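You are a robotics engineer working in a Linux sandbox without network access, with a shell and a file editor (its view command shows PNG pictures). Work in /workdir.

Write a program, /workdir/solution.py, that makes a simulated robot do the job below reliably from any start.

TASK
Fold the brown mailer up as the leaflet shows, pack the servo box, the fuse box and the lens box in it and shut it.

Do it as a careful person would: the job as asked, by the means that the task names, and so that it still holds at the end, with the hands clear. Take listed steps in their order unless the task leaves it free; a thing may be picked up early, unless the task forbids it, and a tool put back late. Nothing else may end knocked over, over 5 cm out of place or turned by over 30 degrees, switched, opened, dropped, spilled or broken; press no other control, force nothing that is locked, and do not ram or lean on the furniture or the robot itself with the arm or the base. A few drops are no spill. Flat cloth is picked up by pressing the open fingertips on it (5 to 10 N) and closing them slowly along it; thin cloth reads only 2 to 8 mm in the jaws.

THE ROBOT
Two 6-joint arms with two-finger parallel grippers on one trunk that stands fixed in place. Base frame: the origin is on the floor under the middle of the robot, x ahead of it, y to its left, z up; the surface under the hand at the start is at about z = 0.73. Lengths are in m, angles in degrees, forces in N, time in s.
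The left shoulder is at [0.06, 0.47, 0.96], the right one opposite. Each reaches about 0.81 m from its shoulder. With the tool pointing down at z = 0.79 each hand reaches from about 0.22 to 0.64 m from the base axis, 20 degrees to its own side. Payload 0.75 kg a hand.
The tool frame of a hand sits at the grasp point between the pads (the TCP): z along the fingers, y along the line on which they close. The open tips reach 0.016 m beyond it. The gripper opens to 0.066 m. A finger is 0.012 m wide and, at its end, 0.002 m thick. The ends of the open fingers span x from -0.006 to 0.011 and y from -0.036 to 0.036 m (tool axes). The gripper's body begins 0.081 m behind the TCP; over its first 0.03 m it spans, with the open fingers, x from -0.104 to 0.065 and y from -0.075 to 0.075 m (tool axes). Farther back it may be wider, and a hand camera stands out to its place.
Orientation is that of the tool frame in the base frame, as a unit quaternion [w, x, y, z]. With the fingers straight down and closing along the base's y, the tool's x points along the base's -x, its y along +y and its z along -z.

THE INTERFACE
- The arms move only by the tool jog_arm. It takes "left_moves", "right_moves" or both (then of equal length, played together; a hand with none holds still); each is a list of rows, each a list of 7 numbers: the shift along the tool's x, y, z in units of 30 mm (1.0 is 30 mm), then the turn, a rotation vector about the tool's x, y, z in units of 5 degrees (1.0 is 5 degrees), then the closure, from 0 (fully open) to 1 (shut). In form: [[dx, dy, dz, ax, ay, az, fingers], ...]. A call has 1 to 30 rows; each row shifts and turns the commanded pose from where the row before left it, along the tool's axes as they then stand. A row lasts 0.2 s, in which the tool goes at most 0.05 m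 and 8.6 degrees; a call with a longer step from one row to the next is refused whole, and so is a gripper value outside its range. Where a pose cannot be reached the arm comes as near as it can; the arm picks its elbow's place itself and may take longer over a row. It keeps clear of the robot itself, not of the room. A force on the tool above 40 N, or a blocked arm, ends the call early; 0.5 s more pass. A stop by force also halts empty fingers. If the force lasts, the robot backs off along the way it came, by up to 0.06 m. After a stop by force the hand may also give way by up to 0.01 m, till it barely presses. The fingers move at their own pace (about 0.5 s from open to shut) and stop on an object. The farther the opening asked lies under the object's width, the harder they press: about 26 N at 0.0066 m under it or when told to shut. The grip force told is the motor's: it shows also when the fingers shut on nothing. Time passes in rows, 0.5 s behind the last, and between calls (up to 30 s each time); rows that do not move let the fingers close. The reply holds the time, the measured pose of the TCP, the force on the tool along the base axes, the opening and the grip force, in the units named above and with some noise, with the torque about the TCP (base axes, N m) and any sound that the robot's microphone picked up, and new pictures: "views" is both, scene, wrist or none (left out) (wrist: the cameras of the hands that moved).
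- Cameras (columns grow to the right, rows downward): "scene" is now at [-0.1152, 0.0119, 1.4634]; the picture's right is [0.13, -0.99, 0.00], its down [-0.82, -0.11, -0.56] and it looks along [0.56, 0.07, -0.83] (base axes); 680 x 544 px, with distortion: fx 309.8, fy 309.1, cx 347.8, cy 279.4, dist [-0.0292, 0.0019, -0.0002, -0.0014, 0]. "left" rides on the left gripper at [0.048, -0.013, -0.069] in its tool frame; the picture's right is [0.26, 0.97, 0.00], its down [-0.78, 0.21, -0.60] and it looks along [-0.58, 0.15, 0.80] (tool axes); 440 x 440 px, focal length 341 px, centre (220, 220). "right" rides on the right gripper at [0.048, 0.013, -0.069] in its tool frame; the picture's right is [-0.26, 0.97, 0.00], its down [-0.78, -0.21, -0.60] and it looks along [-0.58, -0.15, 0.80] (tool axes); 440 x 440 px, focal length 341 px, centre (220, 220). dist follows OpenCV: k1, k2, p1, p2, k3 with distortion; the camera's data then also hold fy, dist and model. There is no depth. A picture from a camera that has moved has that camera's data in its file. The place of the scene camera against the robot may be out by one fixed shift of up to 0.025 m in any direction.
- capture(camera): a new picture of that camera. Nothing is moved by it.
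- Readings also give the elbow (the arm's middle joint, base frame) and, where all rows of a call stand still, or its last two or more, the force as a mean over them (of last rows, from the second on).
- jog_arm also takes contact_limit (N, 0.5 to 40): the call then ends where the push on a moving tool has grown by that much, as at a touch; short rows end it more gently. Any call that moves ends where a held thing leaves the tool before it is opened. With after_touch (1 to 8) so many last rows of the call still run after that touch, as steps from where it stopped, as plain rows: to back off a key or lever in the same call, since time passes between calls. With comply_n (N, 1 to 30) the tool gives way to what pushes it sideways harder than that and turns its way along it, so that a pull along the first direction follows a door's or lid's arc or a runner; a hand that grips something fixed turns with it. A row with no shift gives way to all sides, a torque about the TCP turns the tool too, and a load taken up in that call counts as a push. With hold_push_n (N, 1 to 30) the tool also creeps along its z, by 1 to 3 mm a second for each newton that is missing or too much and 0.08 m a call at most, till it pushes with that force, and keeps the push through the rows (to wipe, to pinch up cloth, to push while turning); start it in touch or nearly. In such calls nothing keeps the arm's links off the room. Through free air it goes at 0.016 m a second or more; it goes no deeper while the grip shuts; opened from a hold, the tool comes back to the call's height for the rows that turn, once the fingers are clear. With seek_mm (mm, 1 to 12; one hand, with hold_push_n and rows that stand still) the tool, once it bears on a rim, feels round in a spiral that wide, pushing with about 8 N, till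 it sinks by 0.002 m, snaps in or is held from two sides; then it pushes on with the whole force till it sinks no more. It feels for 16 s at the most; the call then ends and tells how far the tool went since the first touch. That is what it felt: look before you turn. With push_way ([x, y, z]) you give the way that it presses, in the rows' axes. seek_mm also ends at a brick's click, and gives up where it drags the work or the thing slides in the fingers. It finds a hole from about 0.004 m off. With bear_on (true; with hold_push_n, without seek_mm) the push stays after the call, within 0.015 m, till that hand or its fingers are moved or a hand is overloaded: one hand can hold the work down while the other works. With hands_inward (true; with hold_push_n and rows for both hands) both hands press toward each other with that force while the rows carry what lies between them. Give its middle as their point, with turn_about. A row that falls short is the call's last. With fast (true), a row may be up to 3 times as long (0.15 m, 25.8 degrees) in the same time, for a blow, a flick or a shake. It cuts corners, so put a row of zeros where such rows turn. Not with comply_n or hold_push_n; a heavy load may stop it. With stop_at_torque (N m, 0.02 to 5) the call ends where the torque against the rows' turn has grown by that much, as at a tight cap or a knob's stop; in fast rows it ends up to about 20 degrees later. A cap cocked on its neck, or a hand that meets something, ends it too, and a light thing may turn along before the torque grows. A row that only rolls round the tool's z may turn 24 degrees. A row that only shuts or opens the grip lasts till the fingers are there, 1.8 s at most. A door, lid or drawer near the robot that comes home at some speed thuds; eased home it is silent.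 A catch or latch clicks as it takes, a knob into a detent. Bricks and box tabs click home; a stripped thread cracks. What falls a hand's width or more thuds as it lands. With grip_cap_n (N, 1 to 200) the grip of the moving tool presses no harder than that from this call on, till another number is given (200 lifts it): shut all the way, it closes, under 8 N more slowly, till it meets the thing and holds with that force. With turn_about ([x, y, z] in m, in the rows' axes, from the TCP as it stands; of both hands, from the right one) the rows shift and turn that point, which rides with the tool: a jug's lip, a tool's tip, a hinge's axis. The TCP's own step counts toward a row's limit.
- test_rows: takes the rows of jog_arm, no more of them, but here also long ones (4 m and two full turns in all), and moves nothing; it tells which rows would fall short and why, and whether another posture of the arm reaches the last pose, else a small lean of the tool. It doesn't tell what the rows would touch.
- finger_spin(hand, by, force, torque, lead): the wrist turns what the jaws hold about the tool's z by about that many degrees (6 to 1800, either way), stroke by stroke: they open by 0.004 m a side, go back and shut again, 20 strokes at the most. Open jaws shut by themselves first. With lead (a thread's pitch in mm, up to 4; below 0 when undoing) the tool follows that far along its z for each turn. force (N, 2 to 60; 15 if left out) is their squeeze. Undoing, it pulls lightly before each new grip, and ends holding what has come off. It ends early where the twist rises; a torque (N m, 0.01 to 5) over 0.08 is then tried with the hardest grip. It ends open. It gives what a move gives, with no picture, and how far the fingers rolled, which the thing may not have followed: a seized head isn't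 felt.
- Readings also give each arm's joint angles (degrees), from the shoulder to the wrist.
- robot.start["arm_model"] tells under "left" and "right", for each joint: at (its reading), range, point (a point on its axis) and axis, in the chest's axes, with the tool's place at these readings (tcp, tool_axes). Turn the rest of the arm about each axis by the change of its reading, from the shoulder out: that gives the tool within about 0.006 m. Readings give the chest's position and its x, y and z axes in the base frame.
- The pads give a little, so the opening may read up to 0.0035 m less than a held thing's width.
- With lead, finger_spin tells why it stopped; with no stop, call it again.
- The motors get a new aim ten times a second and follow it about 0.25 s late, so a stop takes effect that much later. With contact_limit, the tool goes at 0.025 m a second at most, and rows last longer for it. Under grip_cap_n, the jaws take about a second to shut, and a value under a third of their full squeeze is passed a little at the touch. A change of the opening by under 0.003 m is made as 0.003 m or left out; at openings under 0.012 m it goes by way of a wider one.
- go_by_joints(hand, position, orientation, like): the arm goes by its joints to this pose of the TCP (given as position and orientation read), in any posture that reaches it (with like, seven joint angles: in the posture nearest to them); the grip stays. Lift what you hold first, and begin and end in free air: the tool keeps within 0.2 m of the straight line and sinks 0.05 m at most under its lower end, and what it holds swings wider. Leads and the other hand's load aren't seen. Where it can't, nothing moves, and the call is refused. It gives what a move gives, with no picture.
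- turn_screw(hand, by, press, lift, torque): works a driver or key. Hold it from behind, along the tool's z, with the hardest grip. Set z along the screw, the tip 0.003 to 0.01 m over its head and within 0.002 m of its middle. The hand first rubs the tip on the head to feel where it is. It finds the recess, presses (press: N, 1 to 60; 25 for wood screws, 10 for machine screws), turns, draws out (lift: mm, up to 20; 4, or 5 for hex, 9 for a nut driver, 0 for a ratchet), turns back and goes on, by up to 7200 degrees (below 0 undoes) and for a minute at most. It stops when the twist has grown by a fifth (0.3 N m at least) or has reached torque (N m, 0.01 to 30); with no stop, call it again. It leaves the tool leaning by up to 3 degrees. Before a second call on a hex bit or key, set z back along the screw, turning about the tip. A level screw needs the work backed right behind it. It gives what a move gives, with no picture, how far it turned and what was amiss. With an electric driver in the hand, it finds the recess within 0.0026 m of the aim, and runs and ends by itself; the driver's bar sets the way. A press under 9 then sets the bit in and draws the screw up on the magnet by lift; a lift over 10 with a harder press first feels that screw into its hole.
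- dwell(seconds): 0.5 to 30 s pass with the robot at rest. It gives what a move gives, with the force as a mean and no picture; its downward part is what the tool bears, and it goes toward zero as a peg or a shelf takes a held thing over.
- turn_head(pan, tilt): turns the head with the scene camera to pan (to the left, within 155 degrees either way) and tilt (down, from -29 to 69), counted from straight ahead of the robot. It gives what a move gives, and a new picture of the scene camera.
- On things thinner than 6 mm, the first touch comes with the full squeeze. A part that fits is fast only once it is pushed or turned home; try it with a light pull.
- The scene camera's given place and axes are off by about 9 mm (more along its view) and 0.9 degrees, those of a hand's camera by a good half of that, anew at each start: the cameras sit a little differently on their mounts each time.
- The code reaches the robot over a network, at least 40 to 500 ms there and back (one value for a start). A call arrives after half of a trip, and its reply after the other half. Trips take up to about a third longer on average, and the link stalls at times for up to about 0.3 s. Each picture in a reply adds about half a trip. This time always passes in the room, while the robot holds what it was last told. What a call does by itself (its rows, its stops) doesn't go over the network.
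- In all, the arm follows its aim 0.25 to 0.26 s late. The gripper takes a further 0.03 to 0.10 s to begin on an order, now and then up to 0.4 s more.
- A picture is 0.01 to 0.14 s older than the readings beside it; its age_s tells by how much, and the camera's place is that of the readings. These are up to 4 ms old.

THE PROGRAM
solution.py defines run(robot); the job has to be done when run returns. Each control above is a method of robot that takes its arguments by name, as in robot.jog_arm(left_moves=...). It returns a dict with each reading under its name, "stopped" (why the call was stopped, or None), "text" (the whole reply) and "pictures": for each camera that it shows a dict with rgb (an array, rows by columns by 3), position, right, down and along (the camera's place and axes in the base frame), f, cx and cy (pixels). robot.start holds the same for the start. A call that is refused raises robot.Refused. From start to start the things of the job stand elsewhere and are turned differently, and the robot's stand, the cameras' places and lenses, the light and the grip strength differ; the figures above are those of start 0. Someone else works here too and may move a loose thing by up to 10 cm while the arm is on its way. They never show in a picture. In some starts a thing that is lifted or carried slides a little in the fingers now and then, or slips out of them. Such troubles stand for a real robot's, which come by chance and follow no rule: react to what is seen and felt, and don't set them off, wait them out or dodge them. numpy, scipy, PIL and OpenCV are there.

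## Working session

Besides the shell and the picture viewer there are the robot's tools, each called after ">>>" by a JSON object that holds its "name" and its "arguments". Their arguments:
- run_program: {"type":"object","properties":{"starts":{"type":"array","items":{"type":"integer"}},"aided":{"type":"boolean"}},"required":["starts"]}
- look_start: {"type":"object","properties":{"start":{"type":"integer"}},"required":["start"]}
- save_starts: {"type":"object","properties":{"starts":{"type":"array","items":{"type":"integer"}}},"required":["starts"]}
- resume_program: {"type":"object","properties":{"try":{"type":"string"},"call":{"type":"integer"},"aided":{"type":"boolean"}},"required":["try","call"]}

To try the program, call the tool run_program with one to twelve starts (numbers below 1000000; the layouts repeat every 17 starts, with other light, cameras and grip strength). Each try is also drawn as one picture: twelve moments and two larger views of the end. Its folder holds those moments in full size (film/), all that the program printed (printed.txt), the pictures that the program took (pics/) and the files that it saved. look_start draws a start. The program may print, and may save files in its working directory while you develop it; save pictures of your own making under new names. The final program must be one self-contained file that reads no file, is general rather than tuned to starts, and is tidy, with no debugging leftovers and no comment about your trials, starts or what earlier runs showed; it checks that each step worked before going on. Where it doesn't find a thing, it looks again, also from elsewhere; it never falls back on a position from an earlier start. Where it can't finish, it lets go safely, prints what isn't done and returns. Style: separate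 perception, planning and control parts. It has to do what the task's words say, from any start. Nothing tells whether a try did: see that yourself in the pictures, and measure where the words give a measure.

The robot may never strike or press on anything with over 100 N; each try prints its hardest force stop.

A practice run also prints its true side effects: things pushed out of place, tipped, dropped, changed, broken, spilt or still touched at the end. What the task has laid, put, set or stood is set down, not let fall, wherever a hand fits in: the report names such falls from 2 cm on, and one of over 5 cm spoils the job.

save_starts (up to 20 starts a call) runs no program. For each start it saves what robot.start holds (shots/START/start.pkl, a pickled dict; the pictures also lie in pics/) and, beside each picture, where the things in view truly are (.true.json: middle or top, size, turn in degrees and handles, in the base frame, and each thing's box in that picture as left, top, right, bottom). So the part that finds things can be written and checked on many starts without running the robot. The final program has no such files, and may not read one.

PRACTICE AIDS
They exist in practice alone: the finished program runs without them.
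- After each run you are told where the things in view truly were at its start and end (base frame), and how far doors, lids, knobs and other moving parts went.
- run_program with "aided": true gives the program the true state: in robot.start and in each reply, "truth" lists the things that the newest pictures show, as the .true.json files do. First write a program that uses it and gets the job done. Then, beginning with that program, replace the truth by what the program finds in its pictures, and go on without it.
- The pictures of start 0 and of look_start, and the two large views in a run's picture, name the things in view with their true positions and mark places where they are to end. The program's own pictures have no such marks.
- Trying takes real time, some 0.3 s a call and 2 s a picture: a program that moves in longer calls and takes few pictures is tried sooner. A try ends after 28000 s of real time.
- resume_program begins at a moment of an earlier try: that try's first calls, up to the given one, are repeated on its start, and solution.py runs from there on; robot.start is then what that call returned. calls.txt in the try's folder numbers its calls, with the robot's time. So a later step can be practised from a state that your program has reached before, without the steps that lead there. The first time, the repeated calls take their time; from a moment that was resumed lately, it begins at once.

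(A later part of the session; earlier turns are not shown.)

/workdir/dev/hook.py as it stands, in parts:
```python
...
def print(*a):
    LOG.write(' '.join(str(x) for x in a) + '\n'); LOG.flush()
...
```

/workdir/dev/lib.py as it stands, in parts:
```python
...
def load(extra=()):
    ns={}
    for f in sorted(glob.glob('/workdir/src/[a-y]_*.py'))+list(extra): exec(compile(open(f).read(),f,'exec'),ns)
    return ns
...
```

```bash
cd /workdir; cat src/g_poses.py src/k_control.py
```

```text
def pushing_pose(belief, hinge, angle, spot, axes, grip=1.0, finger=0, panel=None, folds=None):
    """The pose whose fingers hold a hinge at an angle by bearing on a panel's outer face.

    The fingertip is near `spot` (flat u, v in mm); where the finger's flank would meet the panel first,
    the hand stands back by that much.
    """
    panel = panel or hinge
    rotation, shift = belief.frames({**(folds or {}), hinge: angle})[panel]
    pose = at_tip(rotation @ vec(*spot, 0) * MM + shift, axes, grip, finger)
    flat = (finger_cloud(pose, finger) - shift) @ rotation
    intrusion = flat[beside_panel(panel, flat) < 1.5 * MM, 2].max(initial=0)
    return pose._replace(position=pose.position - intrusion * rotation[:, 2])


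def inner_normal(belief, panel, folds):
    return belief.frames(folds)[panel][0][:, 2]


def anchor_pose(belief, hand):
    """Both open fingers on a flat side wall, which keeps the blank from sliding and from turning."""
    u = np.clip(284 - belief.point(0, SIDE[hand] * 180, 0)[0] / MM, 0, 38)
    return at_tip(belief.point(u, SIDE[hand] * 151, 5), belief.axes @ attitude(hand, 32, 0, -90), grip_for(min(66, 104 - 2 * u)))


TowHold = namedtuple("TowHold", "panel u v angles")


def towing_pose(belief, hand, hold):
    """The fingertips together on a flat panel; the hand's attitude does not follow the mailer's."""
    return at_tip(belief.point(hold.u, SIDE[hand] * hold.v, 5), attitude(hand, *hold.angles), 0.94)


def towed(pose, start, end):
    """Where a hand goes when the spot under its fingertips goes with the mailer from one place to another."""
    spot = (pose.position + pose.axes @ TIP - vec(*start[:2], 0)) * (1, 1, 0)
    return shifted(pose, vec(*(end - start)[:2], 0) + turn(Z, end[2] - start[2]) @ spot - spot)


Nip = namedtuple("Nip", "panel spot finger tilt roll gap push squeeze")
NIP_LEVEL = -3.6  # the roll at which one finger stands on the card and the other just bears on the table


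def nip_for(hand, part):
    """How a hand creases up a flat panel; `finger` is the one that stands on the card."""
    s = SIDE[hand]
    return {"inner": Nip(hand + " inner", (0, 216 * s), -s, 0, 42, 5, 15, 6),
            "wing": Nip(hand + " wing", (184, 132.4 * s), -s, -28, 33, 8, 15, 6),
            "front": Nip("front", (-115.7, -35 * s), s, -25, 40, 3.5, 19, 12)}[part]


def nip_axes(outward, nip, roll):
    closing = -nip.finger * outward
    upright = np.array([np.cross(closing, -Z), closing, -Z]).T
    return rot(np.cross(outward, Z), roll) @ rot(closing, nip.tilt) @ upright


def tilt_rise(nip):
    """How much higher the middle of a tilted fingertip is than its lower corner."""
    return 5.75 * MM * abs(np.sin(np.radians(nip.tilt)))


def nip_pose(belief, nip, roll, opening=FULL_OPENING):
    """One finger stands on the card behind a hinge, the other at the panel's edge; a roll lifts that edge."""
    outward = belief.axes @ PANELS[nip.panel].outward
    foot = belief.point(*nip.spot, 3.3) - (FULL_OPENING - nip.gap * MM) * outward
    rise = tilt_rise(nip) + 2.5 * MM * np.sin(np.radians(roll))
    return at_tip(foot + Z * rise, nip_axes(outward, nip, roll), grip_for(opening / MM), nip.finger)


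def curl_pose(belief, nip, start, angle):
    """The outer finger of the nip, turning the front wall over from the angle `start`."""
    inward = belief.axes @ X
    roll, tilt, under = (np.interp(angle, (55, 90), ends)
                         for ends in ((0, -12), (nip.tilt, -18), (59 * np.sin(np.radians(start)) - 4, 21)))
    downward, nip = rot(belief.axes @ Y, max(angle, 84 + roll)) @ inward, nip._replace(tilt=tilt)
    point = belief.point(*nip.spot, 0, "front", {"front": angle}) + under * MM * downward
    grip = np.interp(angle, (min(start, 70), 80), (0, 0.5))
    return at_tip(point + Z * tilt_rise(nip), nip_axes(-inward, nip, roll), grip, -nip.finger)


def scoop_pose(belief, hand, v):
    """The hand leaning over, its lower finger on the table, to slide under a wing."""
    s = SIDE[hand]
    return at_tip(belief.point(184, s * v, 4.5), belief.axes @ attitude(hand, 52), 0.0, s)


def wing_hold_pose(belief, hand, back, grip=1.0):
    """The hand holding a wing while the back wall, and the lid with it, stand at an angle."""
    s, wing, along = SIDE[hand], hand + " wing", scoop_pose(belief, hand, 0).axes[:, 2]
    closing = -unit(np.cross(along, belief.axes @ rot(-Y, back) @ X))
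    folds = {"back": back, wing: np.degrees(np.arctan(np.tan(np.radians(36)) * np.cos(np.radians(back))))}
    axes = np.array([np.cross(closing, along), closing, along]).T
    pose = at_tip(belief.point(184, s * 110, 1.5, wing, folds), axes, grip, s)
    hinge = belief.point(184, s * 82, 1.5, wing, folds), belief.frames(folds)[wing][0] @ PANELS[wing].axis
    return swung(pose, *hinge, np.interp(back, (50, 100), (0, -12)))


def back_push_pose(belief, hand, angle):
    """Shut fingers turning the back wall by the tuck."""
    axes = belief.axes @ attitude(hand, np.interp(angle, (95, 135), (45, 20)))
    return pushing_pose(belief, "back", angle, (np.interp(angle, (60, 130), (235, 248)), SIDE[hand] * 55), axes, panel="tuck")


def ear_push_pose(belief, hand, wall, angle):
    """Shut fingers turning an ear in; that first draws its wall upright, and then pushes it back out."""
    share, dragged = angle / 150, np.interp(angle, (0, 40, 90, 150), (belief.fold(wall), 90, 90, 68))
    if wall == "front":
        u, angles = -77, (45 - 5 * share, 3 + 10 * share, -25)
    else:
        u, angles = 85, (53 - 10 * share, -1 - 32 * share, 40)
    axes = belief.axes @ attitude(hand, *angles)
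    return pushing_pose(belief, f"{hand} {wall} ear", angle, (u, SIDE[hand] * 128), axes, folds={wall: dragged})


UPRIGHT = 88  # the angle of front and back wall at which a side wall rolls freely over their ears


def floor_hold_pose(belief, hand):
    """The fingertips together on the floor, clear of the far side wall's swing."""
    return at_tip(belief.point(-4, SIDE[hand] * 22, 5), belief.axes @ attitude(hand, 15, -10, -90), 0.94)


def ear_span_pose(belief, hand, walls, start):
    """The fingers lying across the sloping tops of a side's two ears, like the keystone of an arch.

    Their opening then sets the angles `walls` of front and back wall, which stood at `start` when the fingers landed.
    """
    s, along = SIDE[hand], np.interp(np.mean(start), (60, 74), (45, 37))
    folds = dict(zip(("front", "back"), walls))
    front, back = (belief.point(way * (130.8 - 0.635 * along), s * (89.7 + along), 1.5, f"{hand} {wall} ear", folds)
                   for way, wall in zip((-1, 1), folds))
    run, _, rise = belief.axes.T @ (back - front)
    axes = belief.axes @ attitude(hand, 62, -np.degrees(np.arctan2(rise, run)), 90)
    return Pose((front + back) / 2 - axes @ vec(10.6, 0, 7) * MM, axes, grip_for(np.hypot(run, rise) / MM - 12.4))


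WALL_LIFTING = (  # outer, top and inner fold; the finger's reach past the inner hinge; lean, pitch, spin; opening; u; push
    (0, 0, 20, 52, 44, 0, 90, 40, 16, 0),
    (0, 3, 46, 50, 46, 0, 90, 40, 16, 1),
    (2, 4, 44, 34, 46, 0, 90, 40, 0, 1),
    (16, 9, 38, 37, 48, 0, 90, 40, 0, 2),
    (45, 10, 40, 40, 45, 0, 90, 40, 0, 2),
    (88, 10, 42, 41, 40, 0, 90, 40, 0, 2),
    (62, 4, 32, 41, 42, 0, 90, 40, 0, 1),
    (40, 0, 20, 41, 44, 0, 90, 40, 0, 0))
WALL_ROLLING = (
    (90, 6, 34, 6, 12, -19, 180, 34, 8, 3),
    (91, 40, 40, 6, 8, -22, 180, 34, 8, 9),
    (91, 68, 40, 7, 3, -24, 180, 34, 8, 7),
    (91, 88, 42, 9, 0, -24, 180, 34, 8, 4),
    (90, 94, 48, 27, 0, -24, 180, 38, 8, 2),
    (90, 96, 60, 52, 0, -24, 180, 38, 8, 1))


def wall_hinges(hand):
    return [f"{hand} {part}" for part in ("outer", "top", "inner")]


def lifting_keys(belief, hand):
    """Key values for sliding a finger under a side wall's edge, swinging the wall up and letting it spring back."""
    keys = np.array(WALL_LIFTING, float)
    keys[0, :3] = [belief.fold(name) for name in wall_hinges(hand)] - vec(0, 0, 3)
    keys[1:5, :3] = np.maximum(keys[1:5, :3], keys[0, :3] + (0, 0, 12))
    return keys


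def rolling_keys(belief, hand):
    """Key values for pushing a half-raised side wall upright and rolling it over its ears."""
    folds, keys = vec(*map(belief.fold, wall_hinges(hand))), np.array(WALL_ROLLING, float)
    keys[:, 1:3] = np.maximum(keys[:, 1:3], folds[1:])
    keys[0, -1] = np.interp(folds.sum(), (100, 150), (3, 6))
    rising = np.repeat(keys[:1], 2, 0)
    rising[:, :3] = folds, (folds + keys[0, :3]) / 2
    for column, values in zip((4, 5, 6), ((36, 26, 17, 12), (-3, -8, -14, -19), (115, 135, 160, 180))):
        rising[:, column] = np.interp(rising[:, :3].sum(1), (60, 75, 100, 130), values)
    return np.vstack([rising, keys])


def wall_pose(belief, hand, keys):
    """The finger that lifts a side wall or rolls it over its ears, and the direction in which it pushes."""
    *angles, reach, lean, pitch, spin, opening, u, _ = keys
    folds, inner, s = dict(zip(wall_hinges(hand), angles)), hand + " inner", SIDE[hand]
    axes = belief.axes @ attitude(hand, lean, pitch, spin)
    pose = pushing_pose(belief, inner, folds[inner], (u, s * (159 + reach)), axes, grip_for(opening), s, folds=folds)
    return off_table(pose, 1.5 * MM), inner_normal(belief, inner, folds)


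def over_wall_pose(belief, hand, u, v, z, opening):
    return at_tip(belief.point(u, SIDE[hand] * v, z), belief.axes @ attitude(hand, 0, -24, 180), grip_for(opening))


def wall_pinch_pose(belief, hand, opening):
    """The jaws round a rolled side wall at this opening, the outer finger at the outer wall."""
    return over_wall_pose(belief, hand, 8, 94.5 - opening / 2, 12, opening)


def inside_hold_pose(belief, hand, box):
    """Shut fingers on a packed box, which holds the mailer down."""
    spot = box.place + belief.axes @ vec(*{"left": (-6, -10), "right": (8, 8)}[hand], 0) * MM
    return at_tip(spot + Z * (BOX_HEIGHT + 2 * MM), belief.axes @ attitude(hand, 0, -29, 180))


def wall_hold_pose(belief, hand):
    """One finger on top of a side wall, the hand leaning out of the lid's way."""
    s = SIDE[hand]
    return at_tip(belief.point(0, s * 89.5, 62.3), belief.axes @ attitude(hand, 55), 0.55, -s)


def tuck_hold_pose(belief, hand, angle, grip=1.0):
    point = belief.point(256, SIDE[hand] * 58, 1.5, "tuck", {"tuck": angle})
    return at_tip(point, belief.axes @ attitude(hand, 72, -angle, -90), grip)


def wing_pose(belief, hand, angle):
    """One finger behind the lid, the other folding a wing toward it."""
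    s, opening = SIDE[hand], np.interp(angle, (0, 100, 120, 140, 160, 175), (52, 48, 41, 30, 19, 9))
    axes = belief.axes @ attitude(hand, 70, 0, -90)
    return pushing_pose(belief, hand + " wing", angle, (172, s * 120), axes, grip_for(opening), s)


def crease_pose(belief, hand, lid, tuck):
    """The fingers on the root of the tuck, drawing the lid forward."""
    share = np.clip((lid + tuck - 60) / 116, 0, 1)
    axes = belief.axes @ attitude(hand, 35 - 28 * share, -5 - 44 * share)
    return pushing_pose(belief, "tuck", tuck, (238.5, -SIDE[hand] * 30), axes, 0.94, folds={"lid": lid})


def straddle_pose(belief, hand, lid, tuck, reach=31):
    """One finger on the tuck and one on the lid, astride their crease."""
    s, opening = SIDE[hand], 2 * reach * np.cos(np.radians(tuck / 2)) + 3.3
    axes = belief.axes @ attitude(hand, 12, 90 - lid - tuck / 2, 90)
    return pushing_pose(belief, "tuck", tuck, (225.5 + reach, -s * 30), axes, grip_for(opening), -s, folds={"lid": lid})


def lid_press_pose(belief, hand, lid, opening=52, pitch=-12):
    s, axes = SIDE[hand], belief.axes @ attitude(hand, 12, pitch, 90)
    return pushing_pose(belief, "lid", lid, (194.5, -s * 30), axes, grip_for(opening), s)

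# ----------------------------------------------------------------------------
# Control
# ----------------------------------------------------------------------------

SAG_PER_METRE = np.radians([0, 2.65, 1.3, 5.5, 5.5, 0])
UNLOADED_PLAY = np.radians([0.3, 0.22, 0.29, 0.22, 0.13, 0.34])
JOINT_STIFFNESS = vec(55, 265, 227, 37, 37, 10)


def blend(a, b, share):
    swing = from_rotvec(share * to_rotvec(a.axes.T @ b.axes))
    return Pose(a.position + share * (b.position - a.position), a.axes @ swing, b.grip)


def steps_between(a, b, step, step_angle):
    angle = np.degrees(np.linalg.norm(to_rotvec(a.axes.T @ b.axes)))
    return max(1, int(np.ceil(max(np.linalg.norm(b.position - a.position) / step, angle / step_angle) - 1e-6)))


def subdivide(paths, step, step_angle):
    """The paths of one or two hands, cut together into short steps; their first poses are left out."""
    length = max(len(path) for path in paths.values())
    paths = {hand: path + path[-1:] * (length - len(path)) for hand, path in paths.items()}
    fine = {hand: [] for hand in paths}
    for k in range(1, length):
        count = max(steps_between(path[k - 1], path[k], step, step_angle) for path in paths.values())
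        for hand, path in paths.items():
            fine[hand] += [blend(path[k - 1], path[k], (i + 1) / count) for i in range(count)]
    return fine


def jog_row(a, b):
    shift = a.axes.T @ (b.position - a.position) / 0.03
    swing = np.degrees(to_rotvec(a.axes.T @ b.axes)) / 5
    return [float(value) for value in (*shift, *swing, b.grip)]


class Arm:
    """What an arm was last told: the true pose wanted, and the command that makes up for its errors.

    `push` is the force that the hand is to exert at `pusher`, a point in the tool's frame.
    """

    def __init__(self, hand, goal, command, joints):
        self.hand, self.goal, self.command, self.joints = hand, goal, command, joints
        self.slack, self.push, self.pusher = np.zeros(6), np.zeros(3), TIP
        self.carrying = False

    def command_for(self, pose, belief):
        zeros, foot = belief.x[ZEROS[self.hand]], belief.x[FOOT[self.hand]]
        true = inverse_kinematics(self.hand, pose.position - foot, pose.axes, self.joints + zeros)
        if true is None:
            raise Failure(f"the {self.hand} arm cannot reach {np.round(pose.position, 3)}")
        tool, axes, pivots, directions = chain(self.hand, true)
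        sag = SAG_PER_METRE * (directions * np.cross(tool - 0.12 * axes[:, 2] - pivots, -Z)).sum(1)
        torques = (directions * np.cross(tool + axes @ self.pusher - pivots, self.push)).sum(1)
        joints = true - zeros + torques / JOINT_STIFFNESS
        play = UNLOADED_PLAY + 0.42 * np.abs(sag)
        self.slack = np.clip(self.slack + 6 * (joints - self.joints), -play, play)
        self.joints, self.goal = joints, pose
        return Pose(*chain(self.hand, joints + self.slack - sag)[:2], pose.grip)


class Rig:
    """Moves the hands in true coordinates, with the calibration held in the belief."""

    def __init__(self, robot):
        self.robot, self.reply, self.belief, self.arms = robot, robot.start, Belief(), {}
        self.clicks, self.last_moved = 0, "left"
        for hand in SIDE:
            self.resync(hand, 0.0)

    def call(self, name, **arguments):
        try:
            reply = getattr(self.robot, name)(**arguments)
        except self.robot.Refused as refusal:
            raise Failure(f"{name} was refused ({refusal})") from refusal
        self.clicks += str(reply.get("heard")).count("click")
        self.reply = {**self.reply, "pictures": {}, "heard": None, **reply}
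        return self.reply

    def resync(self, hand, grip, command=None):
        """Takes the arm's command to be its measured pose, as it is after a stop."""
        command = command or Pose(*read_pose(self.reply, hand), grip)
        self.arms[hand] = Arm(hand, self.pose(hand, grip), command, read_joints(self.reply, hand))

    def pose(self, hand, grip=None):
        tool = self.belief.arm(hand, read_joints(self.reply, hand))[:2]
        return Pose(*tool, self.arms[hand].goal.grip if grip is None else grip)

    def goal(self, hand):
        return self.arms[hand].goal

    def opening(self, hand):
        return self.reply[hand + "_gripper_width"]

    def grips(self, hand):
        return self.goal(hand).grip == 1 and self.opening(hand) > MM

    def tip(self, hand, finger=0):
        position, axes, _ = self.pose(hand)
        return position + axes @ (TIP + Y * finger * self.opening(hand) / 2)

    def torque(self, hand):
        return vec(*self.reply[hand + "_wrist_torque"])

    def lag(self, hand):
        return self.pose(hand).position - self.goal(hand).position

    def jump(self, hand, pose):
        """Goes by the joints to a pose in free air; the command is then known exactly."""
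        self.command_by_joints(hand, pose)
        self.resync(hand, self.goal(hand).grip, self.arms[hand].command)

    def command_by_joints(self, hand, pose):
        x, y, z, w = Rotation.from_matrix(pose.axes).as_quat()
        self.call("go_by_joints", hand=hand, position=[float(c) for c in pose.position],
                  orientation=[float(c) for c in (w, x, y, z)])
        self.arms[hand].command = pose._replace(grip=self.arms[hand].command.grip)

    def move(self, paths, step=0.03, step_angle=6.5, hold=0, **options):
        """Moves one or both hands along straight lines through poses."""
        wanted = subdivide({h: [self.goal(h)] + list(path) for h, path in paths.items()}, step, step_angle)
        commands = {h: [self.arms[h].command_for(p, self.belief) for p in path]
                    for h, path in wanted.items()}
        self.follow({h: path + path[-1:] * hold for h, path in commands.items()}, options)

    def follow(self, commands, options):
        while any(commands.values()):
            commands = subdivide({h: [self.arms[h].command] + path for h, path in commands.items()}, 0.048, 8.4)
            played = self.play({h: path[:30] for h, path in commands.items()}, options)
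            commands = {h: path[played:] for h, path in commands.items()}

    def play(self, commands, options):
        """Sends one call's worth of commands and tells how many of them were carried out."""
        rows = {h + "_moves": [jog_row(a, b) for a, b in zip([self.arms[h].command] + path, path)]
                for h, path in commands.items()}
        reply = self.call("jog_arm", **rows, **options)
        row = re.search(r"stopped in row (\d+)", reply["text"])
        played = int(row.group(1)) if row else max(len(path) for path in commands.values())
        for hand, path in commands.items():
            self.arms[hand].command, self.last_moved = path[played - 1], hand
        stop = reply["stopped"] or ("out of reach" if "out of reach" in reply["text"] else "")
        if stop:
            if not self.is_harmless(stop, reply["text"], commands):
                for hand in SIDE:
                    self.resync(hand, self.arms[hand].command.grip)
                raise Failure(f"a move was cut short ({stop})")
            self.take_up_again()
        return played

    def is_harmless(self, stop, text, hands):
        if stop == "out of reach":
            shortfalls = re.findall(r"short by ([\d.]+) m and ([\d.]+) degrees", text)
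            return bool(shortfalls) and all(float(way) < 0.012 and float(angle) < 5 for way, angle in shortfalls)
        return "left the tool" in stop and not any(self.arms[hand].carrying for hand in hands)

    def take_up_again(self):
        """Restores the commands after a harmless stop, which may have changed them."""
        for hand, arm in self.arms.items():
            try:
                self.command_by_joints(hand, arm.command)
            except Failure:
                self.command_by_joints(hand, Pose(*read_pose(self.reply, hand), arm.command.grip))

    def go(self, hand, *poses, **options):
        self.move({hand: poses}, **options)

    def shift(self, hand, by, **options):
        self.go(hand, shifted(self.goal(hand), by), **options)

    def grip(self, hand, grip, hold=2, **options):
        self.go(hand, self.goal(hand)._replace(grip=grip), hold=hold, **options)

    def land(self, hand, pose, step=0.004, **options):
        """Goes slowly to a nearby pose, making up for how far the hand now is beside its goal."""
        self.go(hand, shifted(pose, -self.lag(hand) * (1, 1, 0)), step=step, **options)

    def back_out(self, hand, distance, **options):
        self.shift(hand, -distance * self.goal(hand).axes[:, 2], **options)

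    def exert(self, hand, force, finger=0, at=TIP):
        """Sets the force that a point of a finger is to exert in the moves that follow."""
        self.arms[hand].push = np.zeros(3) + force
        self.arms[hand].pusher = at + Y * finger * self.opening(hand) / 2

    def press(self, hand, force, finger=0):
        """Makes a hand push down with a force where it stands; 0 lets go."""
        start = self.arms[hand].push
        for share in (0.4, 1.0) if force else (1.0,):
            self.exert(hand, start + share * (-Z * force - start), finger)
            self.go(hand, self.goal(hand))

    def pressing(self, hand):
        return self.arms[hand].push.any()

    def wait(self, seconds):
        for waited in range(0, seconds, 30):
            self.call("dwell", seconds=min(30, seconds - waited))

    def view(self, camera):
        return View(camera, self.call("capture", camera=camera))
```

```bash
cd /workdir; tail -n 75 solution.py | cut -c1-200; cat dev/ed.py; cat dev/mk.py
```

```text
        if Dev.calls - Dev.first > BUDGET or (Dev.tries[aim] > RETRIES and not aim.startswith(('move', 'tow', 'fold the back part', 'pack'))): raise Abort(aim)
        act()
    return _ensure(self, aim, done, main, *a, **kw)
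Skills.ensure = checked_ensure
def begin(robot):
    job = Job(robot); rig = job.rig
    if STATES and robot.start['time'] > 1:
        s = pickle.loads(zlib.decompress(base64.b64decode(STATES[min(STATES, key=lambda t: abs(t - robot.start['time']))])))
        Dev.calls, Dev.truth, Dev.step, rig.clicks = s['calls'], s['truth'], s['step'], s['clicks']; rig.belief.__dict__.update(s['belief']); job.__dict__.update(s['extra'])
        for h, a in s['arms'].items(): rig.arms[h].__dict__.update(a, goal=Pose(*a['goal']), command=Pose(*a['command']))
        job.bay = s['bay'] and Bay(*s['bay']); job.boxes = {n: Box(*b) for n, b in s['boxes'].items()}
        for c, v in s['views'].items():
            job.last_views[c] = View.__new__(View); job.last_views[c].__dict__.update(v, rgb=np.zeros(v['rgb'], np.uint8))
    absorb(robot.start); Dev.first = Dev.calls
    return job
def run(robot):
    job = Dev.job = begin(robot); steps = job.steps(); result = 'DONE'
    try:
        for Dev.step in range(Dev.step, min(UPTO, len(steps))):
            checkpoint(job, 'STEP ' + steps[Dev.step][0]); steps[Dev.step][1]()
        Dev.step += 1; checkpoint(job, 'END')
        if UPTO >= len(steps): job.let_go()
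    except (Failure, Abort) as failure:
        result = f'STOPPED in {steps[min(Dev.step, len(steps) - 1)][0]}: {failure}'
    except Exception:
        print(traceback.format_exc()); result = 'CRASH'
    print('RESULT', result, f"t={job.rig.reply['time']:.0f} cpu={_time.process_time():.0f}", true_text()); _print(result)
    pickle.dump(Dev.log, open('log.pkl', 'wb'))
_move = Rig.move
def logged_move(self, paths, *a, **kw):
    if self.belief.spread(POSE)[0] < 0.02 and NEAR:
        fr = self.belief.frames(); up = [n for n in PANELS if fr[n][0][2, 2] < 0.95]; low = {}
        fine = subdivide({h: [self.goal(h)] + list(p) for h, p in paths.items()}, 0.02, 10)
        for h, path in fine.items():
            o = OTHER[h]; tree = cKDTree(body_cloud(fine[o][-1] if o in fine else self.goal(o)))
            for p in path:
                B = body_cloud(p); g = {short(n): panel_gap(fr, n, B) for n in up}
                g['table'] = B[:, 2].min() - TABLE; g['hand'] = tree.query(B[::3], distance_upper_bound=0.03)[0].min()
                g['plate'] = np.hypot(np.maximum(B[:, 0] - 0.18, 0), np.maximum(B[:, 2] - 0.83, 0)).min()
                for k, v in g.items(): low[h[0] + ':' + k] = min(low.get(h[0] + ':' + k, 1), v)
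        bad = [f'{k}={1000*v:.0f}' for k, v in low.items() if v < 0.004]
        if bad: print('   near', *bad)
    return _move(self, paths, *a, **kw)
Rig.move = logged_move
NEAR = True
CHEAT = False

def trial(self, name, level=None, pre=6, squeeze=12, push=19, dip=True, rate=7.3, tilt=-25, gap=3.5, top=13, add=0.0):
    hand = self.lead; rig = self.rig; nip = nip_for(hand, 'front')._replace(push=push, squeeze=squeeze, tilt=tilt, gap=gap)
    def pose(roll, opening=FULL_OPENING): return nip_pose(self.belief, nip, roll, opening)
    def pinching(rolls): return [pose(roll, rig.opening(hand))._replace(grip=1.0) for roll in rolls]
    def measured():
        d = rig.tip(hand, nip.finger) - rig.tip(hand, -nip.finger); return -np.degrees(np.arcsin(d[2] / np.linalg.norm(d)))
    self.approach(hand, lambda: shifted(pose(NIP_LEVEL), 8 * MM * Z), back=0.02)
    rig.land(hand, pose(NIP_LEVEL)); rig.press(hand, nip.push, nip.finger); m0 = measured()
    rig.go(hand, pose(NIP_LEVEL, FULL_OPENING - (nip.gap + 3) * MM), hold=1)
    lv = NIP_LEVEL if level is None else m0 + level
    if level is None: rig.grip(hand, 1.0, hold=3, grip_cap_n=pre)
    else: rig.go(hand, *pinching([lv]), hold=5, grip_cap_n=pre)
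    w1, f1, m1 = rig.opening(hand), rig.reply[hand + '_finger_force'], measured()
    rolls = ([lv - 1.5] if dip else []) + list(np.linspace(lv, top, 1 + int(round((top - lv) / rate))))[0 if dip else 1:]
    rig.go(hand, *pinching(rolls), step_angle=8.5, hold=0, grip_cap_n=nip.squeeze)
    f = true_folds()['front']; m = measured()
    print(f"TRIAL {name}: level {m0:.1f}->{m1:.1f} w {1000*w1:.1f}/{f1:.0f} -> w {1000*rig.opening(hand):.1f}/{rig.reply[hand+'_finger_force']:.0f} roll {m:.1f} front {f:.1f} slip {(m-m0-f)*1.03:.1f}"
    if rig.opening(hand) > 0.05: rig.go(hand, *pinching([5, -2]), grip_cap_n=3)
    rig.exert(hand, 0); rig.go(hand, shifted(rig.goal(hand), 6 * MM * Z)._replace(grip=grip_for(rig.opening(hand) / MM + 8)), shifted(pose(NIP_LEVEL), 0.02 * Z), **FREE_GRIP)
def experiment(self):
    self.keep_in_place(self.helper)
    B = dict(level=-0.7, dip=False)
    V = dict(s6=dict(B, pre=6, squeeze=6), s9=dict(B, pre=9, squeeze=9), s9slow=dict(B, pre=9, squeeze=9, rate=3), s9tilt=dict(B, pre=9, squeeze=9, tilt=-13), s12tilt=dict(B, pre=12, squeeze=12, tilt=
    for k in range(5):
        for n, v in V.items():
            try: trial(self, n, **v)
            except Failure as e: print('TRIAL', n, e); self.let_go(); self.keep_in_place(self.helper)
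Job.raise_front = experiment
def sub(path,*pairs):
    path='/workdir/src/'+path if '/' not in path else path
    s=open(path).read()
    for a,b in zip(pairs[::2],pairs[1::2]):
        assert s.count(a)==1,(path,s.count(a),a[:80])
        s=s.replace(a,b)
    open(path,'w').write(s)
def between(path,start,end,text):
    path='/workdir/src/'+path if '/' not in path else path
    s=open(path).read(); assert s.count(start)==1,(path,s.count(start),start); a=s.index(start); b=s.index(end,a+1) if end else len(s)
    open(path,'w').write(s[:a]+text+s[b:])
#!/usr/bin/env python3
"""mk.py [UPTO [run call]...] [NAME=value...] | final: src (+ hook) -> solution.py"""
import sys,glob,zlib,base64,pickle,py_compile
src=''.join(open(f).read() for f in sorted(glob.glob('/workdir/src/[a-y]_*.py')))
if sys.argv[1:2]==['final']:
    open('/workdir/solution.py','w').write(src); py_compile.compile('/workdir/solution.py',doraise=True); sys.exit()
opts=[a for a in sys.argv[1:] if '=' in a]; args=[a for a in sys.argv[1:] if '=' not in a]
states={}; upto=int(args[0]) if args else 99
for run,n in zip(args[1::2],args[2::2]):
    d=sorted(glob.glob('/workdir/runs/'+run+'*'))[0]; raw=open(f'{d}/state_{n}.pkl','rb').read(); s=pickle.loads(raw)
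    t=s.get('time') or next(e for e in pickle.load(open(d+'/log.pkl','rb')) if e['n']==int(n))['reply']['time']
    states[float(t)]=base64.b64encode(zlib.compress(raw)).decode(); print('resume',d.split('/')[-1],'call',s['calls'],'t',t)
open('/workdir/solution.py','w').write(src+f'\nSTATES={states!r}\nUPTO={upto}\n'+open('/workdir/dev/hook.py').read()+'\n'.join(opts)+'\n')
py_compile.compile('/workdir/solution.py',doraise=True)
```

```bash
cd /workdir; cat dev/hook.py | cut -c1-220; cat dev/S dev/L
```

```text
import pickle, base64, zlib, sys, time as _time, traceback
np.set_printoptions(precision=1, suppress=True, linewidth=200)
LOG = open('log.txt', 'w')
_print = print
def print(*a):
    LOG.write(' '.join(str(x) for x in a) + '\n'); LOG.flush()
def fmt(v, n=0): return ','.join(f'{x:.{n}f}' for x in v)
TRUE_NAME = {'front': 'front wall', 'back': 'back wall', 'lid': 'lid', 'tuck': 'tuck flap'}
for _s in SIDE:
    TRUE_NAME.update({_s + ' front ear': _s + ' front ear', _s + ' back ear': _s + ' back ear', _s + ' wing': _s + ' lid wing',
                      _s + ' outer': _s + ' outer wall', _s + ' top': _s + ' wall top', _s + ' inner': _s + ' inner wall'})
def short(n): return ''.join(w[0] for w in n.split())
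class Dev:
    calls = 0; truth = {}; seen = set(); derived = set(); log = []; step = 0; job = None
def absorb(r):
    Dev.seen = set(); Dev.derived = set()
    for t in r.get('truth', []):
        n = t['name'].replace('brown mailer ', ''); Dev.truth[n] = t; Dev.seen.add(n)
    m = Dev.truth.get('brown mailer')
    for w, sign in (('front', -1), ('back', 1)):
        ears = [Dev.truth[f'{s} {w} ear'] for s in SIDE if f'{s} {w} ear' in Dev.seen]
        if m and ears and w + ' wall' not in Dev.seen and Dev.truth.get(w + ' wall', {}).get('now', 0) > 30:
            a = np.mean([vec(*e['axis']) * np.sign(e['axis'][2]) for e in ears], 0); u = rot(Z, m['yaw'] + 90) @ X
            Dev.truth[w + ' wall'] = dict(Dev.truth[w + ' wall'], now=round(float(np.degrees(np.arctan2(a[2], sign * a @ u))), 1)); Dev.derived.add(w + ' wall')
def true_folds(seen=False): return {n: Dev.truth[t]['now'] for n, t in TRUE_NAME.items() if t in Dev.truth and (not seen or t in Dev.seen | Dev.derived)}
def true_text():
    m = Dev.truth.get('brown mailer')
    if not m: return ''
    return f"M{fmt(1000*vec(*m['centre'][:2]))},{wrap(m['yaw']+90, 360):.0f}" + (f",t{m['tilt']:.0f} " if m['tilt'] > 0.9 else ' ') + ' '.join(f"{short(n)}={a:.0f}" for n, a in true_folds(True).items() if abs(a) > 1.9)
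SKIP = {'call', 'play', 'follow', 'move', 'go', 'view', 'act', '<lambda>', 'ensure', 'reach_fold', '<listcomp>', 'run', '<module>', 'logged_look', 'checked_ensure', 'logged_move', 'shift', 'command_by_joints', 'main', 'l
def tag():
    names, f = [], sys._getframe(1)
    while f:
        if f.f_code.co_filename == tag.__code__.co_filename and f.f_code.co_name not in SKIP: names.append(f.f_code.co_name)
        f = f.f_back
    return '/'.join(names[::-1][1:][-3:])
_call = Rig.call
def call(self, name, **kw):
    r = _call(self, name, **kw); Dev.calls += 1; absorb(r)
    hands = [h for h in SIDE if h + '_moves' in kw]
    Dev.log.append(dict(n=Dev.calls, name=name, reply={k: (v if k != 'pictures' else {c: {a: b for a, b in p.items() if a != 'rgb'} for c, p in v.items()}) for k, v in r.items() if k not in ('truth',)}, truth=dict(Dev.tr
                        arms={h: (self.arms[h].joints.copy(), self.arms[h].slack.copy(), self.arms[h].push.copy()) for h in hands}, tag=tag()))
    extra = [l[:110] for l in r['text'].split('\n') if not l.startswith(('time', 'left_', 'right_', 'chest', 'head pan', 'left joints allow', 'right joints allow')) and 'stops so far' not in l]
    if name == 'capture': Dev.pictures.append((kw['camera'], true_folds(True))); return r
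    out = f"#{Dev.calls} {tag()}"
    for h in hands:
        out += f" {h[0]}:{fmt(1000*self.belief.axes.T@(self.tip(h)-self.belief.origin))} e{fmt(1000*self.lag(h))} F{fmt(r[h+'_contact_force'])} w{1000*self.opening(h):.1f}/{r[h+'_finger_force']:.0f}"
    print(out, '|', true_text(), *(['!!'] + extra if extra and name == 'jog_arm' else []))
    return r
Rig.call = call
Dev.pictures = []
def true_pose(b):
    m = Dev.truth['brown mailer']; src = [vec(0, 0)]; dst = [vec(*m['centre'][:2])]
    piv = {'front': (-56.5, 0), 'back': (56.5, 0), 'left outer': (0, 93), 'right outer': (0, -93)}
    for n, p in piv.items():
        if TRUE_NAME[n] in Dev.seen: src.append(vec(*p) * MM); dst.append(vec(*Dev.truth[TRUE_NAME[n]]['pivot'][:2]))
    src, dst = np.array(src), np.array(dst); a, c = src - src.mean(0), dst - dst.mean(0); y0 = np.radians(m['yaw'] + 90)
    yaw = np.arctan2((a[:, 0] * c[:, 1] - a[:, 1] * c[:, 0]).sum() + 0.004 * np.sin(y0), (a * c).sum() + 0.004 * np.cos(y0))
    return vec(*(dst.mean(0) - turn(Z, yaw)[:2, :2] @ src.mean(0)), yaw)
_look = Skills.look
def logged_look(self, *hands, **kw):
    Dev.pictures = []; t = _time.process_time(); o = _look(self, *hands, **kw); b = self.belief
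    seen = {}
    for _, folds in Dev.pictures: seen.update(folds)
    text = ''
    if 'brown mailer' in Dev.truth:
        d = b.x[POSE] - true_pose(b); text = f"dP{fmt(1000*d[:2],1)},{np.degrees(wrap(d[2])):.1f} "
    for n in HINGES:
        true = seen.get(n); s = np.degrees(b.spread(FOLD[n]))
        if true is not None and abs(b.fold(n) - true) > 2.5:
            text += f"{short(n)}={b.fold(n):.0f}~{s:.0f}({true:.0f})! "
            if abs(b.fold(n) - true) > max(5, 3 * s):
                text += 'FALSE '
                if CHEAT: b.expect(n, true, 2)
        elif s > 3: text += f"{short(n)}={b.fold(n):.0f}~{s:.0f} "
    print(f"#{Dev.calls} LOOK {tag()} {','.join(hands)} {_time.process_time()-t:.1f}s {text}" + (f"unseen {set(('scene',)+hands)-o.seen} " if len(o.seen) <= len(hands) else '') + (f"missed {[short(m) for m in o.missed]}"
    return o
Skills.look = logged_look
_sight = Boxes.sight_box
def logged_sight(self, hand, name, near):
    ok = _sight(self, hand, name, near); t = next((t for n, t in Dev.truth.items() if n.startswith(name)), None); text = ''
    if ok: box = self.boxes[name]; text = f"{fmt(1000*box.place[:2])},{box.yaw:.0f}"
    if t: text += f" true {fmt(1000*vec(*t['centre']))},{t['yaw']:.0f}" + (f" tilt {t['tilt']:.0f}" if t.get('tilt', 0) > 1 else '')
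    print(f"#{Dev.calls} SIGHT {tag()} {hand} {name} {ok} {text}")
    return ok
Boxes.sight_box = logged_sight
def checkpoint(job, name):
    rig = job.rig
    arms = {h: dict(a.__dict__, goal=tuple(a.goal), command=tuple(a.command)) for h, a in rig.arms.items()}
    views = {c: dict(v.__dict__, rgb=v.rgb.shape, smooth=None) for c, v in job.last_views.items()}
    extra = {k: v for k, v in job.__dict__.items() if k not in ('rig', 'belief', 'bay', 'boxes', 'last_views')}
    pickle.dump(dict(time=rig.reply['time'], calls=Dev.calls, step=Dev.step, truth=Dev.truth, belief=rig.belief.__dict__, arms=arms, clicks=rig.clicks, views=views, extra=extra,
                     bay=job.bay and tuple(job.bay), boxes={n: tuple(b) for n, b in job.boxes.items()}), open(f'state_{Dev.calls}.pkl', 'wb'))
    print(f"== {Dev.calls} t={rig.reply['time']:.0f} {name}", true_text())
class Abort(Exception): pass
Dev.tries = {}; Dev.first = 0; BUDGET = 1100; RETRIES = 2
_ensure = Skills.ensure
def checked_ensure(self, aim, done, act, *a, **kw):
    def main():
        Dev.tries[aim] = Dev.tries.get(aim, 0) + 1
        checkpoint(self, aim)
        if Dev.calls - Dev.first > BUDGET or (Dev.tries[aim] > RETRIES and not aim.startswith(('move', 'tow', 'fold the back part', 'pack'))): raise Abort(aim)
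        act()
    return _ensure(self, aim, done, main, *a, **kw)
Skills.ensure = checked_ensure
def begin(robot):
    job = Job(robot); rig = job.rig
    if STATES and robot.start['time'] > 1:
        s = pickle.loads(zlib.decompress(base64.b64decode(STATES[min(STATES, key=lambda t: abs(t - robot.start['time']))])))
        Dev.calls, Dev.truth, Dev.step, rig.clicks = s['calls'], s['truth'], s['step'], s['clicks']; rig.belief.__dict__.update(s['belief']); job.__dict__.update(s['extra'])
        for h, a in s['arms'].items(): rig.arms[h].__dict__.update(a, goal=Pose(*a['goal']), command=Pose(*a['command']))
        job.bay = s['bay'] and Bay(*s['bay']); job.boxes = {n: Box(*b) for n, b in s['boxes'].items()}
        for c, v in s['views'].items():
            job.last_views[c] = View.__new__(View); job.last_views[c].__dict__.update(v, rgb=np.zeros(v['rgb'], np.uint8))
    absorb(robot.start); Dev.first = Dev.calls
    return job
def run(robot):
    job = Dev.job = begin(robot); steps = job.steps(); result = 'DONE'
    try:
        for Dev.step in range(Dev.step, min(UPTO, len(steps))):
            checkpoint(job, 'STEP ' + steps[Dev.step][0]); steps[Dev.step][1]()
        Dev.step += 1; checkpoint(job, 'END')
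        if UPTO >= len(steps): job.let_go()
    except (Failure, Abort) as failure:
        result = f'STOPPED in {steps[min(Dev.step, len(steps) - 1)][0]}: {failure}'
    except Exception:
        print(traceback.format_exc()); result = 'CRASH'
    print('RESULT', result, f"t={job.rig.reply['time']:.0f} cpu={_time.process_time():.0f}", true_text()); _print(result)
    pickle.dump(Dev.log, open('log.pkl', 'wb'))
_move = Rig.move
def logged_move(self, paths, *a, **kw):
    if self.belief.spread(POSE)[0] < 0.02 and NEAR:
        fr = self.belief.frames(); up = [n for n in PANELS if fr[n][0][2, 2] < 0.95]; low = {}
        fine = subdivide({h: [self.goal(h)] + list(p) for h, p in paths.items()}, 0.02, 10)
        for h, path in fine.items():
            o = OTHER[h]; tree = cKDTree(body_cloud(fine[o][-1] if o in fine else self.goal(o)))
            for p in path:
                B = body_cloud(p); g = {short(n): panel_gap(fr, n, B) for n in up}
                g['table'] = B[:, 2].min() - TABLE; g['hand'] = tree.query(B[::3], distance_upper_bound=0.03)[0].min()
                g['plate'] = np.hypot(np.maximum(B[:, 0] - 0.18, 0), np.maximum(B[:, 2] - 0.83, 0)).min()
                for k, v in g.items(): low[h[0] + ':' + k] = min(low.get(h[0] + ':' + k, 1), v)
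        bad = [f'{k}={1000*v:.0f}' for k, v in low.items() if v < 0.004]
        if bad: print('   near', *bad)
    return _move(self, paths, *a, **kw)
Rig.move = logged_move
NEAR = True
CHEAT = False
#!/bin/bash
# S run...: summary of runs
for r in "$@"; do d=$(ls -d /workdir/runs/$r* | head -1); echo "--- $(basename $d)"; grep -E '^(==|While|RESULT|Traceback|[A-Za-z]*Error)' $d/log.txt | cut -c1-${W:-170}; done
#!/bin/bash
# L run [from [to [width]]]: log of a run
d=$(ls -d /workdir/runs/$1* | head -1)
awk -v a=${2:-0} -v b=${3:-99999} '/^#/{n=substr($1,2)+0} n>=a && n<=b' $d/log.txt | cut -c1-${4:-200}
```

```bash
cd /workdir; cat > dev/heard.py <<'E'
import sys,glob,pickle
for r in sys.argv[1:]:
    for d in sorted(glob.glob('/workdir/runs/'+r+'*')):
        try: L=pickle.load(open(d+'/log.pkl','rb'))
        except Exception as e: continue
        for e in L:
            h=e['reply'].get('heard')
            if h: print(d.split('/')[-1],e['n'],e['tag'],str(h)[:90])
E
python3 dev/heard.py 085 086 | head -70; cat src/b_model.py | sed -n 1,60p
```

```text
085_start5 486 fold_wall/lock_wall/press click, click
085_start5 557 second_wall/fold_wall/lock_wall click, click
086_start2 513 first_wall/fold_wall/lock_wall click, click
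086_start2 654 fold_wall/lock_wall/press click, click
086_start6 488 first_wall/fold_wall/lock_wall click, click
086_start7 523 first_wall/fold_wall/lock_wall click, click
086_start7 594 second_wall/fold_wall/lock_wall click, click
086_start9 510 first_wall/fold_wall/lock_wall click, click

# ----------------------------------------------------------------------------
# The mailer: a tree of rigid panels. Its frame stands on the table under the
# middle of the floor, with u toward the lid, v to the left and z up.
# ----------------------------------------------------------------------------

CARD = 3 * MM


class Panel:
    """One panel as it lies in the flat blank; a positive fold lifts it off the table."""

    def __init__(self, parent, hinge, outward, outline):
        self.parent = parent
        self.hinge = vec(hinge[0] * MM, hinge[1] * MM, CARD / 2)
        self.outward = vec(*outward, 0)
        self.axis = np.cross(self.outward, Z)
        self.outline = np.array([(u * MM, v * MM, CARD / 2) for u, v in outline])


def mirrored(half):
    return half + [(u, -v) for u, v in reversed(half)]


def make_panels():
    panels = {
        "floor": Panel(None, (0, 0), (1, 0), mirrored([(-56.5, 93), (56.5, 93)])),
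        "front": Panel("floor", (-56.5, 0), (-1, 0),
                       mirrored([(-106, 4), (-110, 9.5), (-115.7, 11.5), (-115.7, 89.7), (-56.5, 89.7)])),
        "back": Panel("floor", (56.5, 0), (1, 0), mirrored([(56.5, 89.7), (115.8, 89.7)])),
        "lid": Panel("back", (115.8, 0), (1, 0), mirrored([(115.8, 82), (225.5, 82)])),
        "tuck": Panel("lid", (225.5, 0), (1, 0),
                      mirrored([(225.5, 78), (260.3, 78), (269, 74.7), (275.3, 68.7), (279.3, 60)])),
    }
    ear = [(60.4, 89.7), (60.4, 137), (64.5, 141.5), (98.6, 141.5), (112.3, 116.6), (114.6, 89.7)]
    wing = [(118.8, 82), (121.7, 95), (128.3, 104.8), (137.6, 114), (147.9, 122), (165.5, 132.4),
            (202.4, 132.4), (220.3, 82)]
    inner = [(-54, 159), (-51.3, 216), (-41, 216), (-39, 219), (-20, 219), (-18, 216)]
    inner += [(-u, v) for u, v in reversed(inner)]
    for side, s in SIDE.items():
        for name, parent, v, outline in (
                ("front ear", "front", 89.7, [(-u, v) for u, v in ear]),
                ("back ear", "back", 89.7, ear),
                ("wing", "lid", 82, wing),
                ("outer", "floor", 93, [(-58, 93), (-58, 152.3), (58, 152.3), (58, 93)]),
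                ("top", side + " outer", 152.3, [(-54.3, 152.3), (-54, 159), (54, 159), (54.3, 152.3)]),
                ("inner", side + " top", 159, inner)):
            panels[f"{side} {name}"] = Panel(parent, (0, s * v), (0, s), [(a, s * b) for a, b in outline])
    return panels


PANELS = make_panels()
HINGES = list(PANELS)[1:]


def lineage(name):
    """The hinges between the floor and this panel."""
    return [] if name == "floor" else lineage(PANELS[name].parent) + [name]
```

```bash
cd /workdir; for r in 085_start5 086_start7 086_start2 086_start6 086_start9; do echo $r; grep -E '^==' runs/$r/log.txt | grep -E 'lock|pack the servo|STEP bend|STEP shut|END' | cut -c1-200; done; grep RESULT runs/085_start5/log.txt runs/086_start7/log.txt | cut -c1-220
```

```text
085_start5
== 398 t=864 STEP fold and lock the side walls M383,-3,-3 f=68 b=64 lfe=97 lbe=92 li=18 rfe=98 rbe=87
== 398 t=864 lock the left wall M383,-3,-3 f=68 b=64 lfe=97 lbe=92 li=18 rfe=98 rbe=87
== 495 t=1073 lock the right wall M382,-6,-4 f=88 b=91 lt=80 rfe=98 rbe=89 ri=25
== 583 t=1296 pack the servo box M383,-7,-3 lt=79 ro=90 rt=81
== 631 t=1444 STEP bend the tuck and the wings M383,-7,-3 f=89 b=91 lo=90 lt=79 li=100 ro=90 rt=81 ri=98
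== 706 t=1654 STEP shut the lid M382,-7,-3 f=90 b=89 t=58 lw=103 lt=79 li=100 rw=103 ro=90 rt=81 ri=98
== 763 t=1793 END M382,-8,-4 f=89 b=91 l=91 t=88 lbe=90 lw=103 lo=90 lt=79 li=100 rw=103 rt=95
086_start7
== 431 t=1004 STEP fold and lock the side walls M385,-63,3 f=66 b=63 lfe=95 rfe=96 rbe=86 ri=25
== 431 t=1004 lock the right wall M385,-63,3 f=66 b=63 lfe=95 rfe=96 rbe=86 ri=25
== 486 t=1124 lock the right wall M385,-61,2 f=72 rfe=96 ro=39 ri=27
== 533 t=1229 lock the left wall M385,-58,2 f=88 b=91 lfe=100 lbe=94 li=16 rfe=90 rt=81
== 615 t=1424 pack the servo box M386,-63,1 ro=90 rt=82 ri=98
== 661 t=1567 STEP bend the tuck and the wings M387,-63,1 f=89 b=91 lo=90 lt=80 li=99 ro=90 rt=82 ri=98
== 739 t=1807 STEP shut the lid M386,-62,1 f=90 b=89 t=59 lfe=90 lw=103 lo=90 lt=80 li=99 rw=103 rt=82
== 796 t=1946 END M387,-60,1 f=89 b=91 l=92 t=88 lw=103 lt=95 rbe=90 rw=103 ro=90 rt=82 ri=97
086_start2
== 440 t=1096 STEP fold and lock the side walls M379,-23,-2 f=68 b=64 lfe=96 lbe=87 li=18 rfe=96
== 440 t=1096 lock the left wall M379,-23,-2 f=68 b=64 lfe=96 lbe=87 li=18 rfe=96
== 534 t=1332 lock the left wall M379,-28,0 f=88 rfe=96 ri=28
== 588 t=1455 lock the right wall M382,-29,0 f=91 b=89 lfe=90 lt=86 rfe=98 rbe=89 ri=27
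== 682 t=1706 pack the servo box M384,-28,1 ro=90 rt=86 ri=93
086_start6
== 413 t=931 STEP fold and lock the side walls M375,-8,0 f=67 b=65 lfe=96 lbe=89 li=25 rfe=97 rbe=88
== 413 t=931 lock the left wall M375,-8,0 f=67 b=65 lfe=96 lbe=89 li=25 rfe=97 rbe=88
== 509 t=1147 lock the left wall M375,-12,0 f=87 rfe=97 ri=16
== 567 t=1257 lock the right wall M380,-4,0 f=90 b=90 lfe=90 lt=86 rfe=72 rbe=61 ri=16
== 619 t=1398 lock the right wall M379,-3,0 f=90 rfe=78 ri=28
== 670 t=1545 lock the right wall M379,0,0 f=90 rfe=78 ri=30
== 721 t=1705 lock the right wall M379,1,0 f=89 rfe=79 ri=32
086_start9
== 435 t=936 STEP fold and lock the side walls M385,-6,-4 f=65 b=64 lfe=93 lbe=86 li=22 rfe=94 rbe=88
== 435 t=936 lock the left wall M385,-6,-4 f=65 b=64 lfe=93 lbe=86 li=22 rfe=94 rbe=88
== 534 t=1169 lock the left wall M384,-10,-3 f=87 rfe=93 ri=16
== 603 t=1326 lock the left wall M382,4,1 lt=85 ri=16
== 664 t=1462 lock the right wall M385,19,3,t2 f=91 b=91 lfe=90 lbe=90 lo=90 lt=86 li=93 rfe=43 rbe=45 ro=2 ri=16
== 717 t=1647 lock the right wall M382,18,3 f=90 lfe=90 lt=87 ri=29
== 772 t=1802 lock the right wall M382,22,3 lo=90 lt=87 li=92 ri=32
== 819 t=1937 lock the right wall M382,24,3 f=89 lfe=90 lo=90 lt=87 ri=34
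runs/085_start5/log.txt:RESULT DONE t=1808 cpu=316 M382,-8,-4 lt=79 rw=103 ro=90 rt=95 ri=85
runs/086_start7/log.txt:RESULT DONE t=1970 cpu=309 M387,-60,1 rw=103 ro=90 rt=82 ri=97
```

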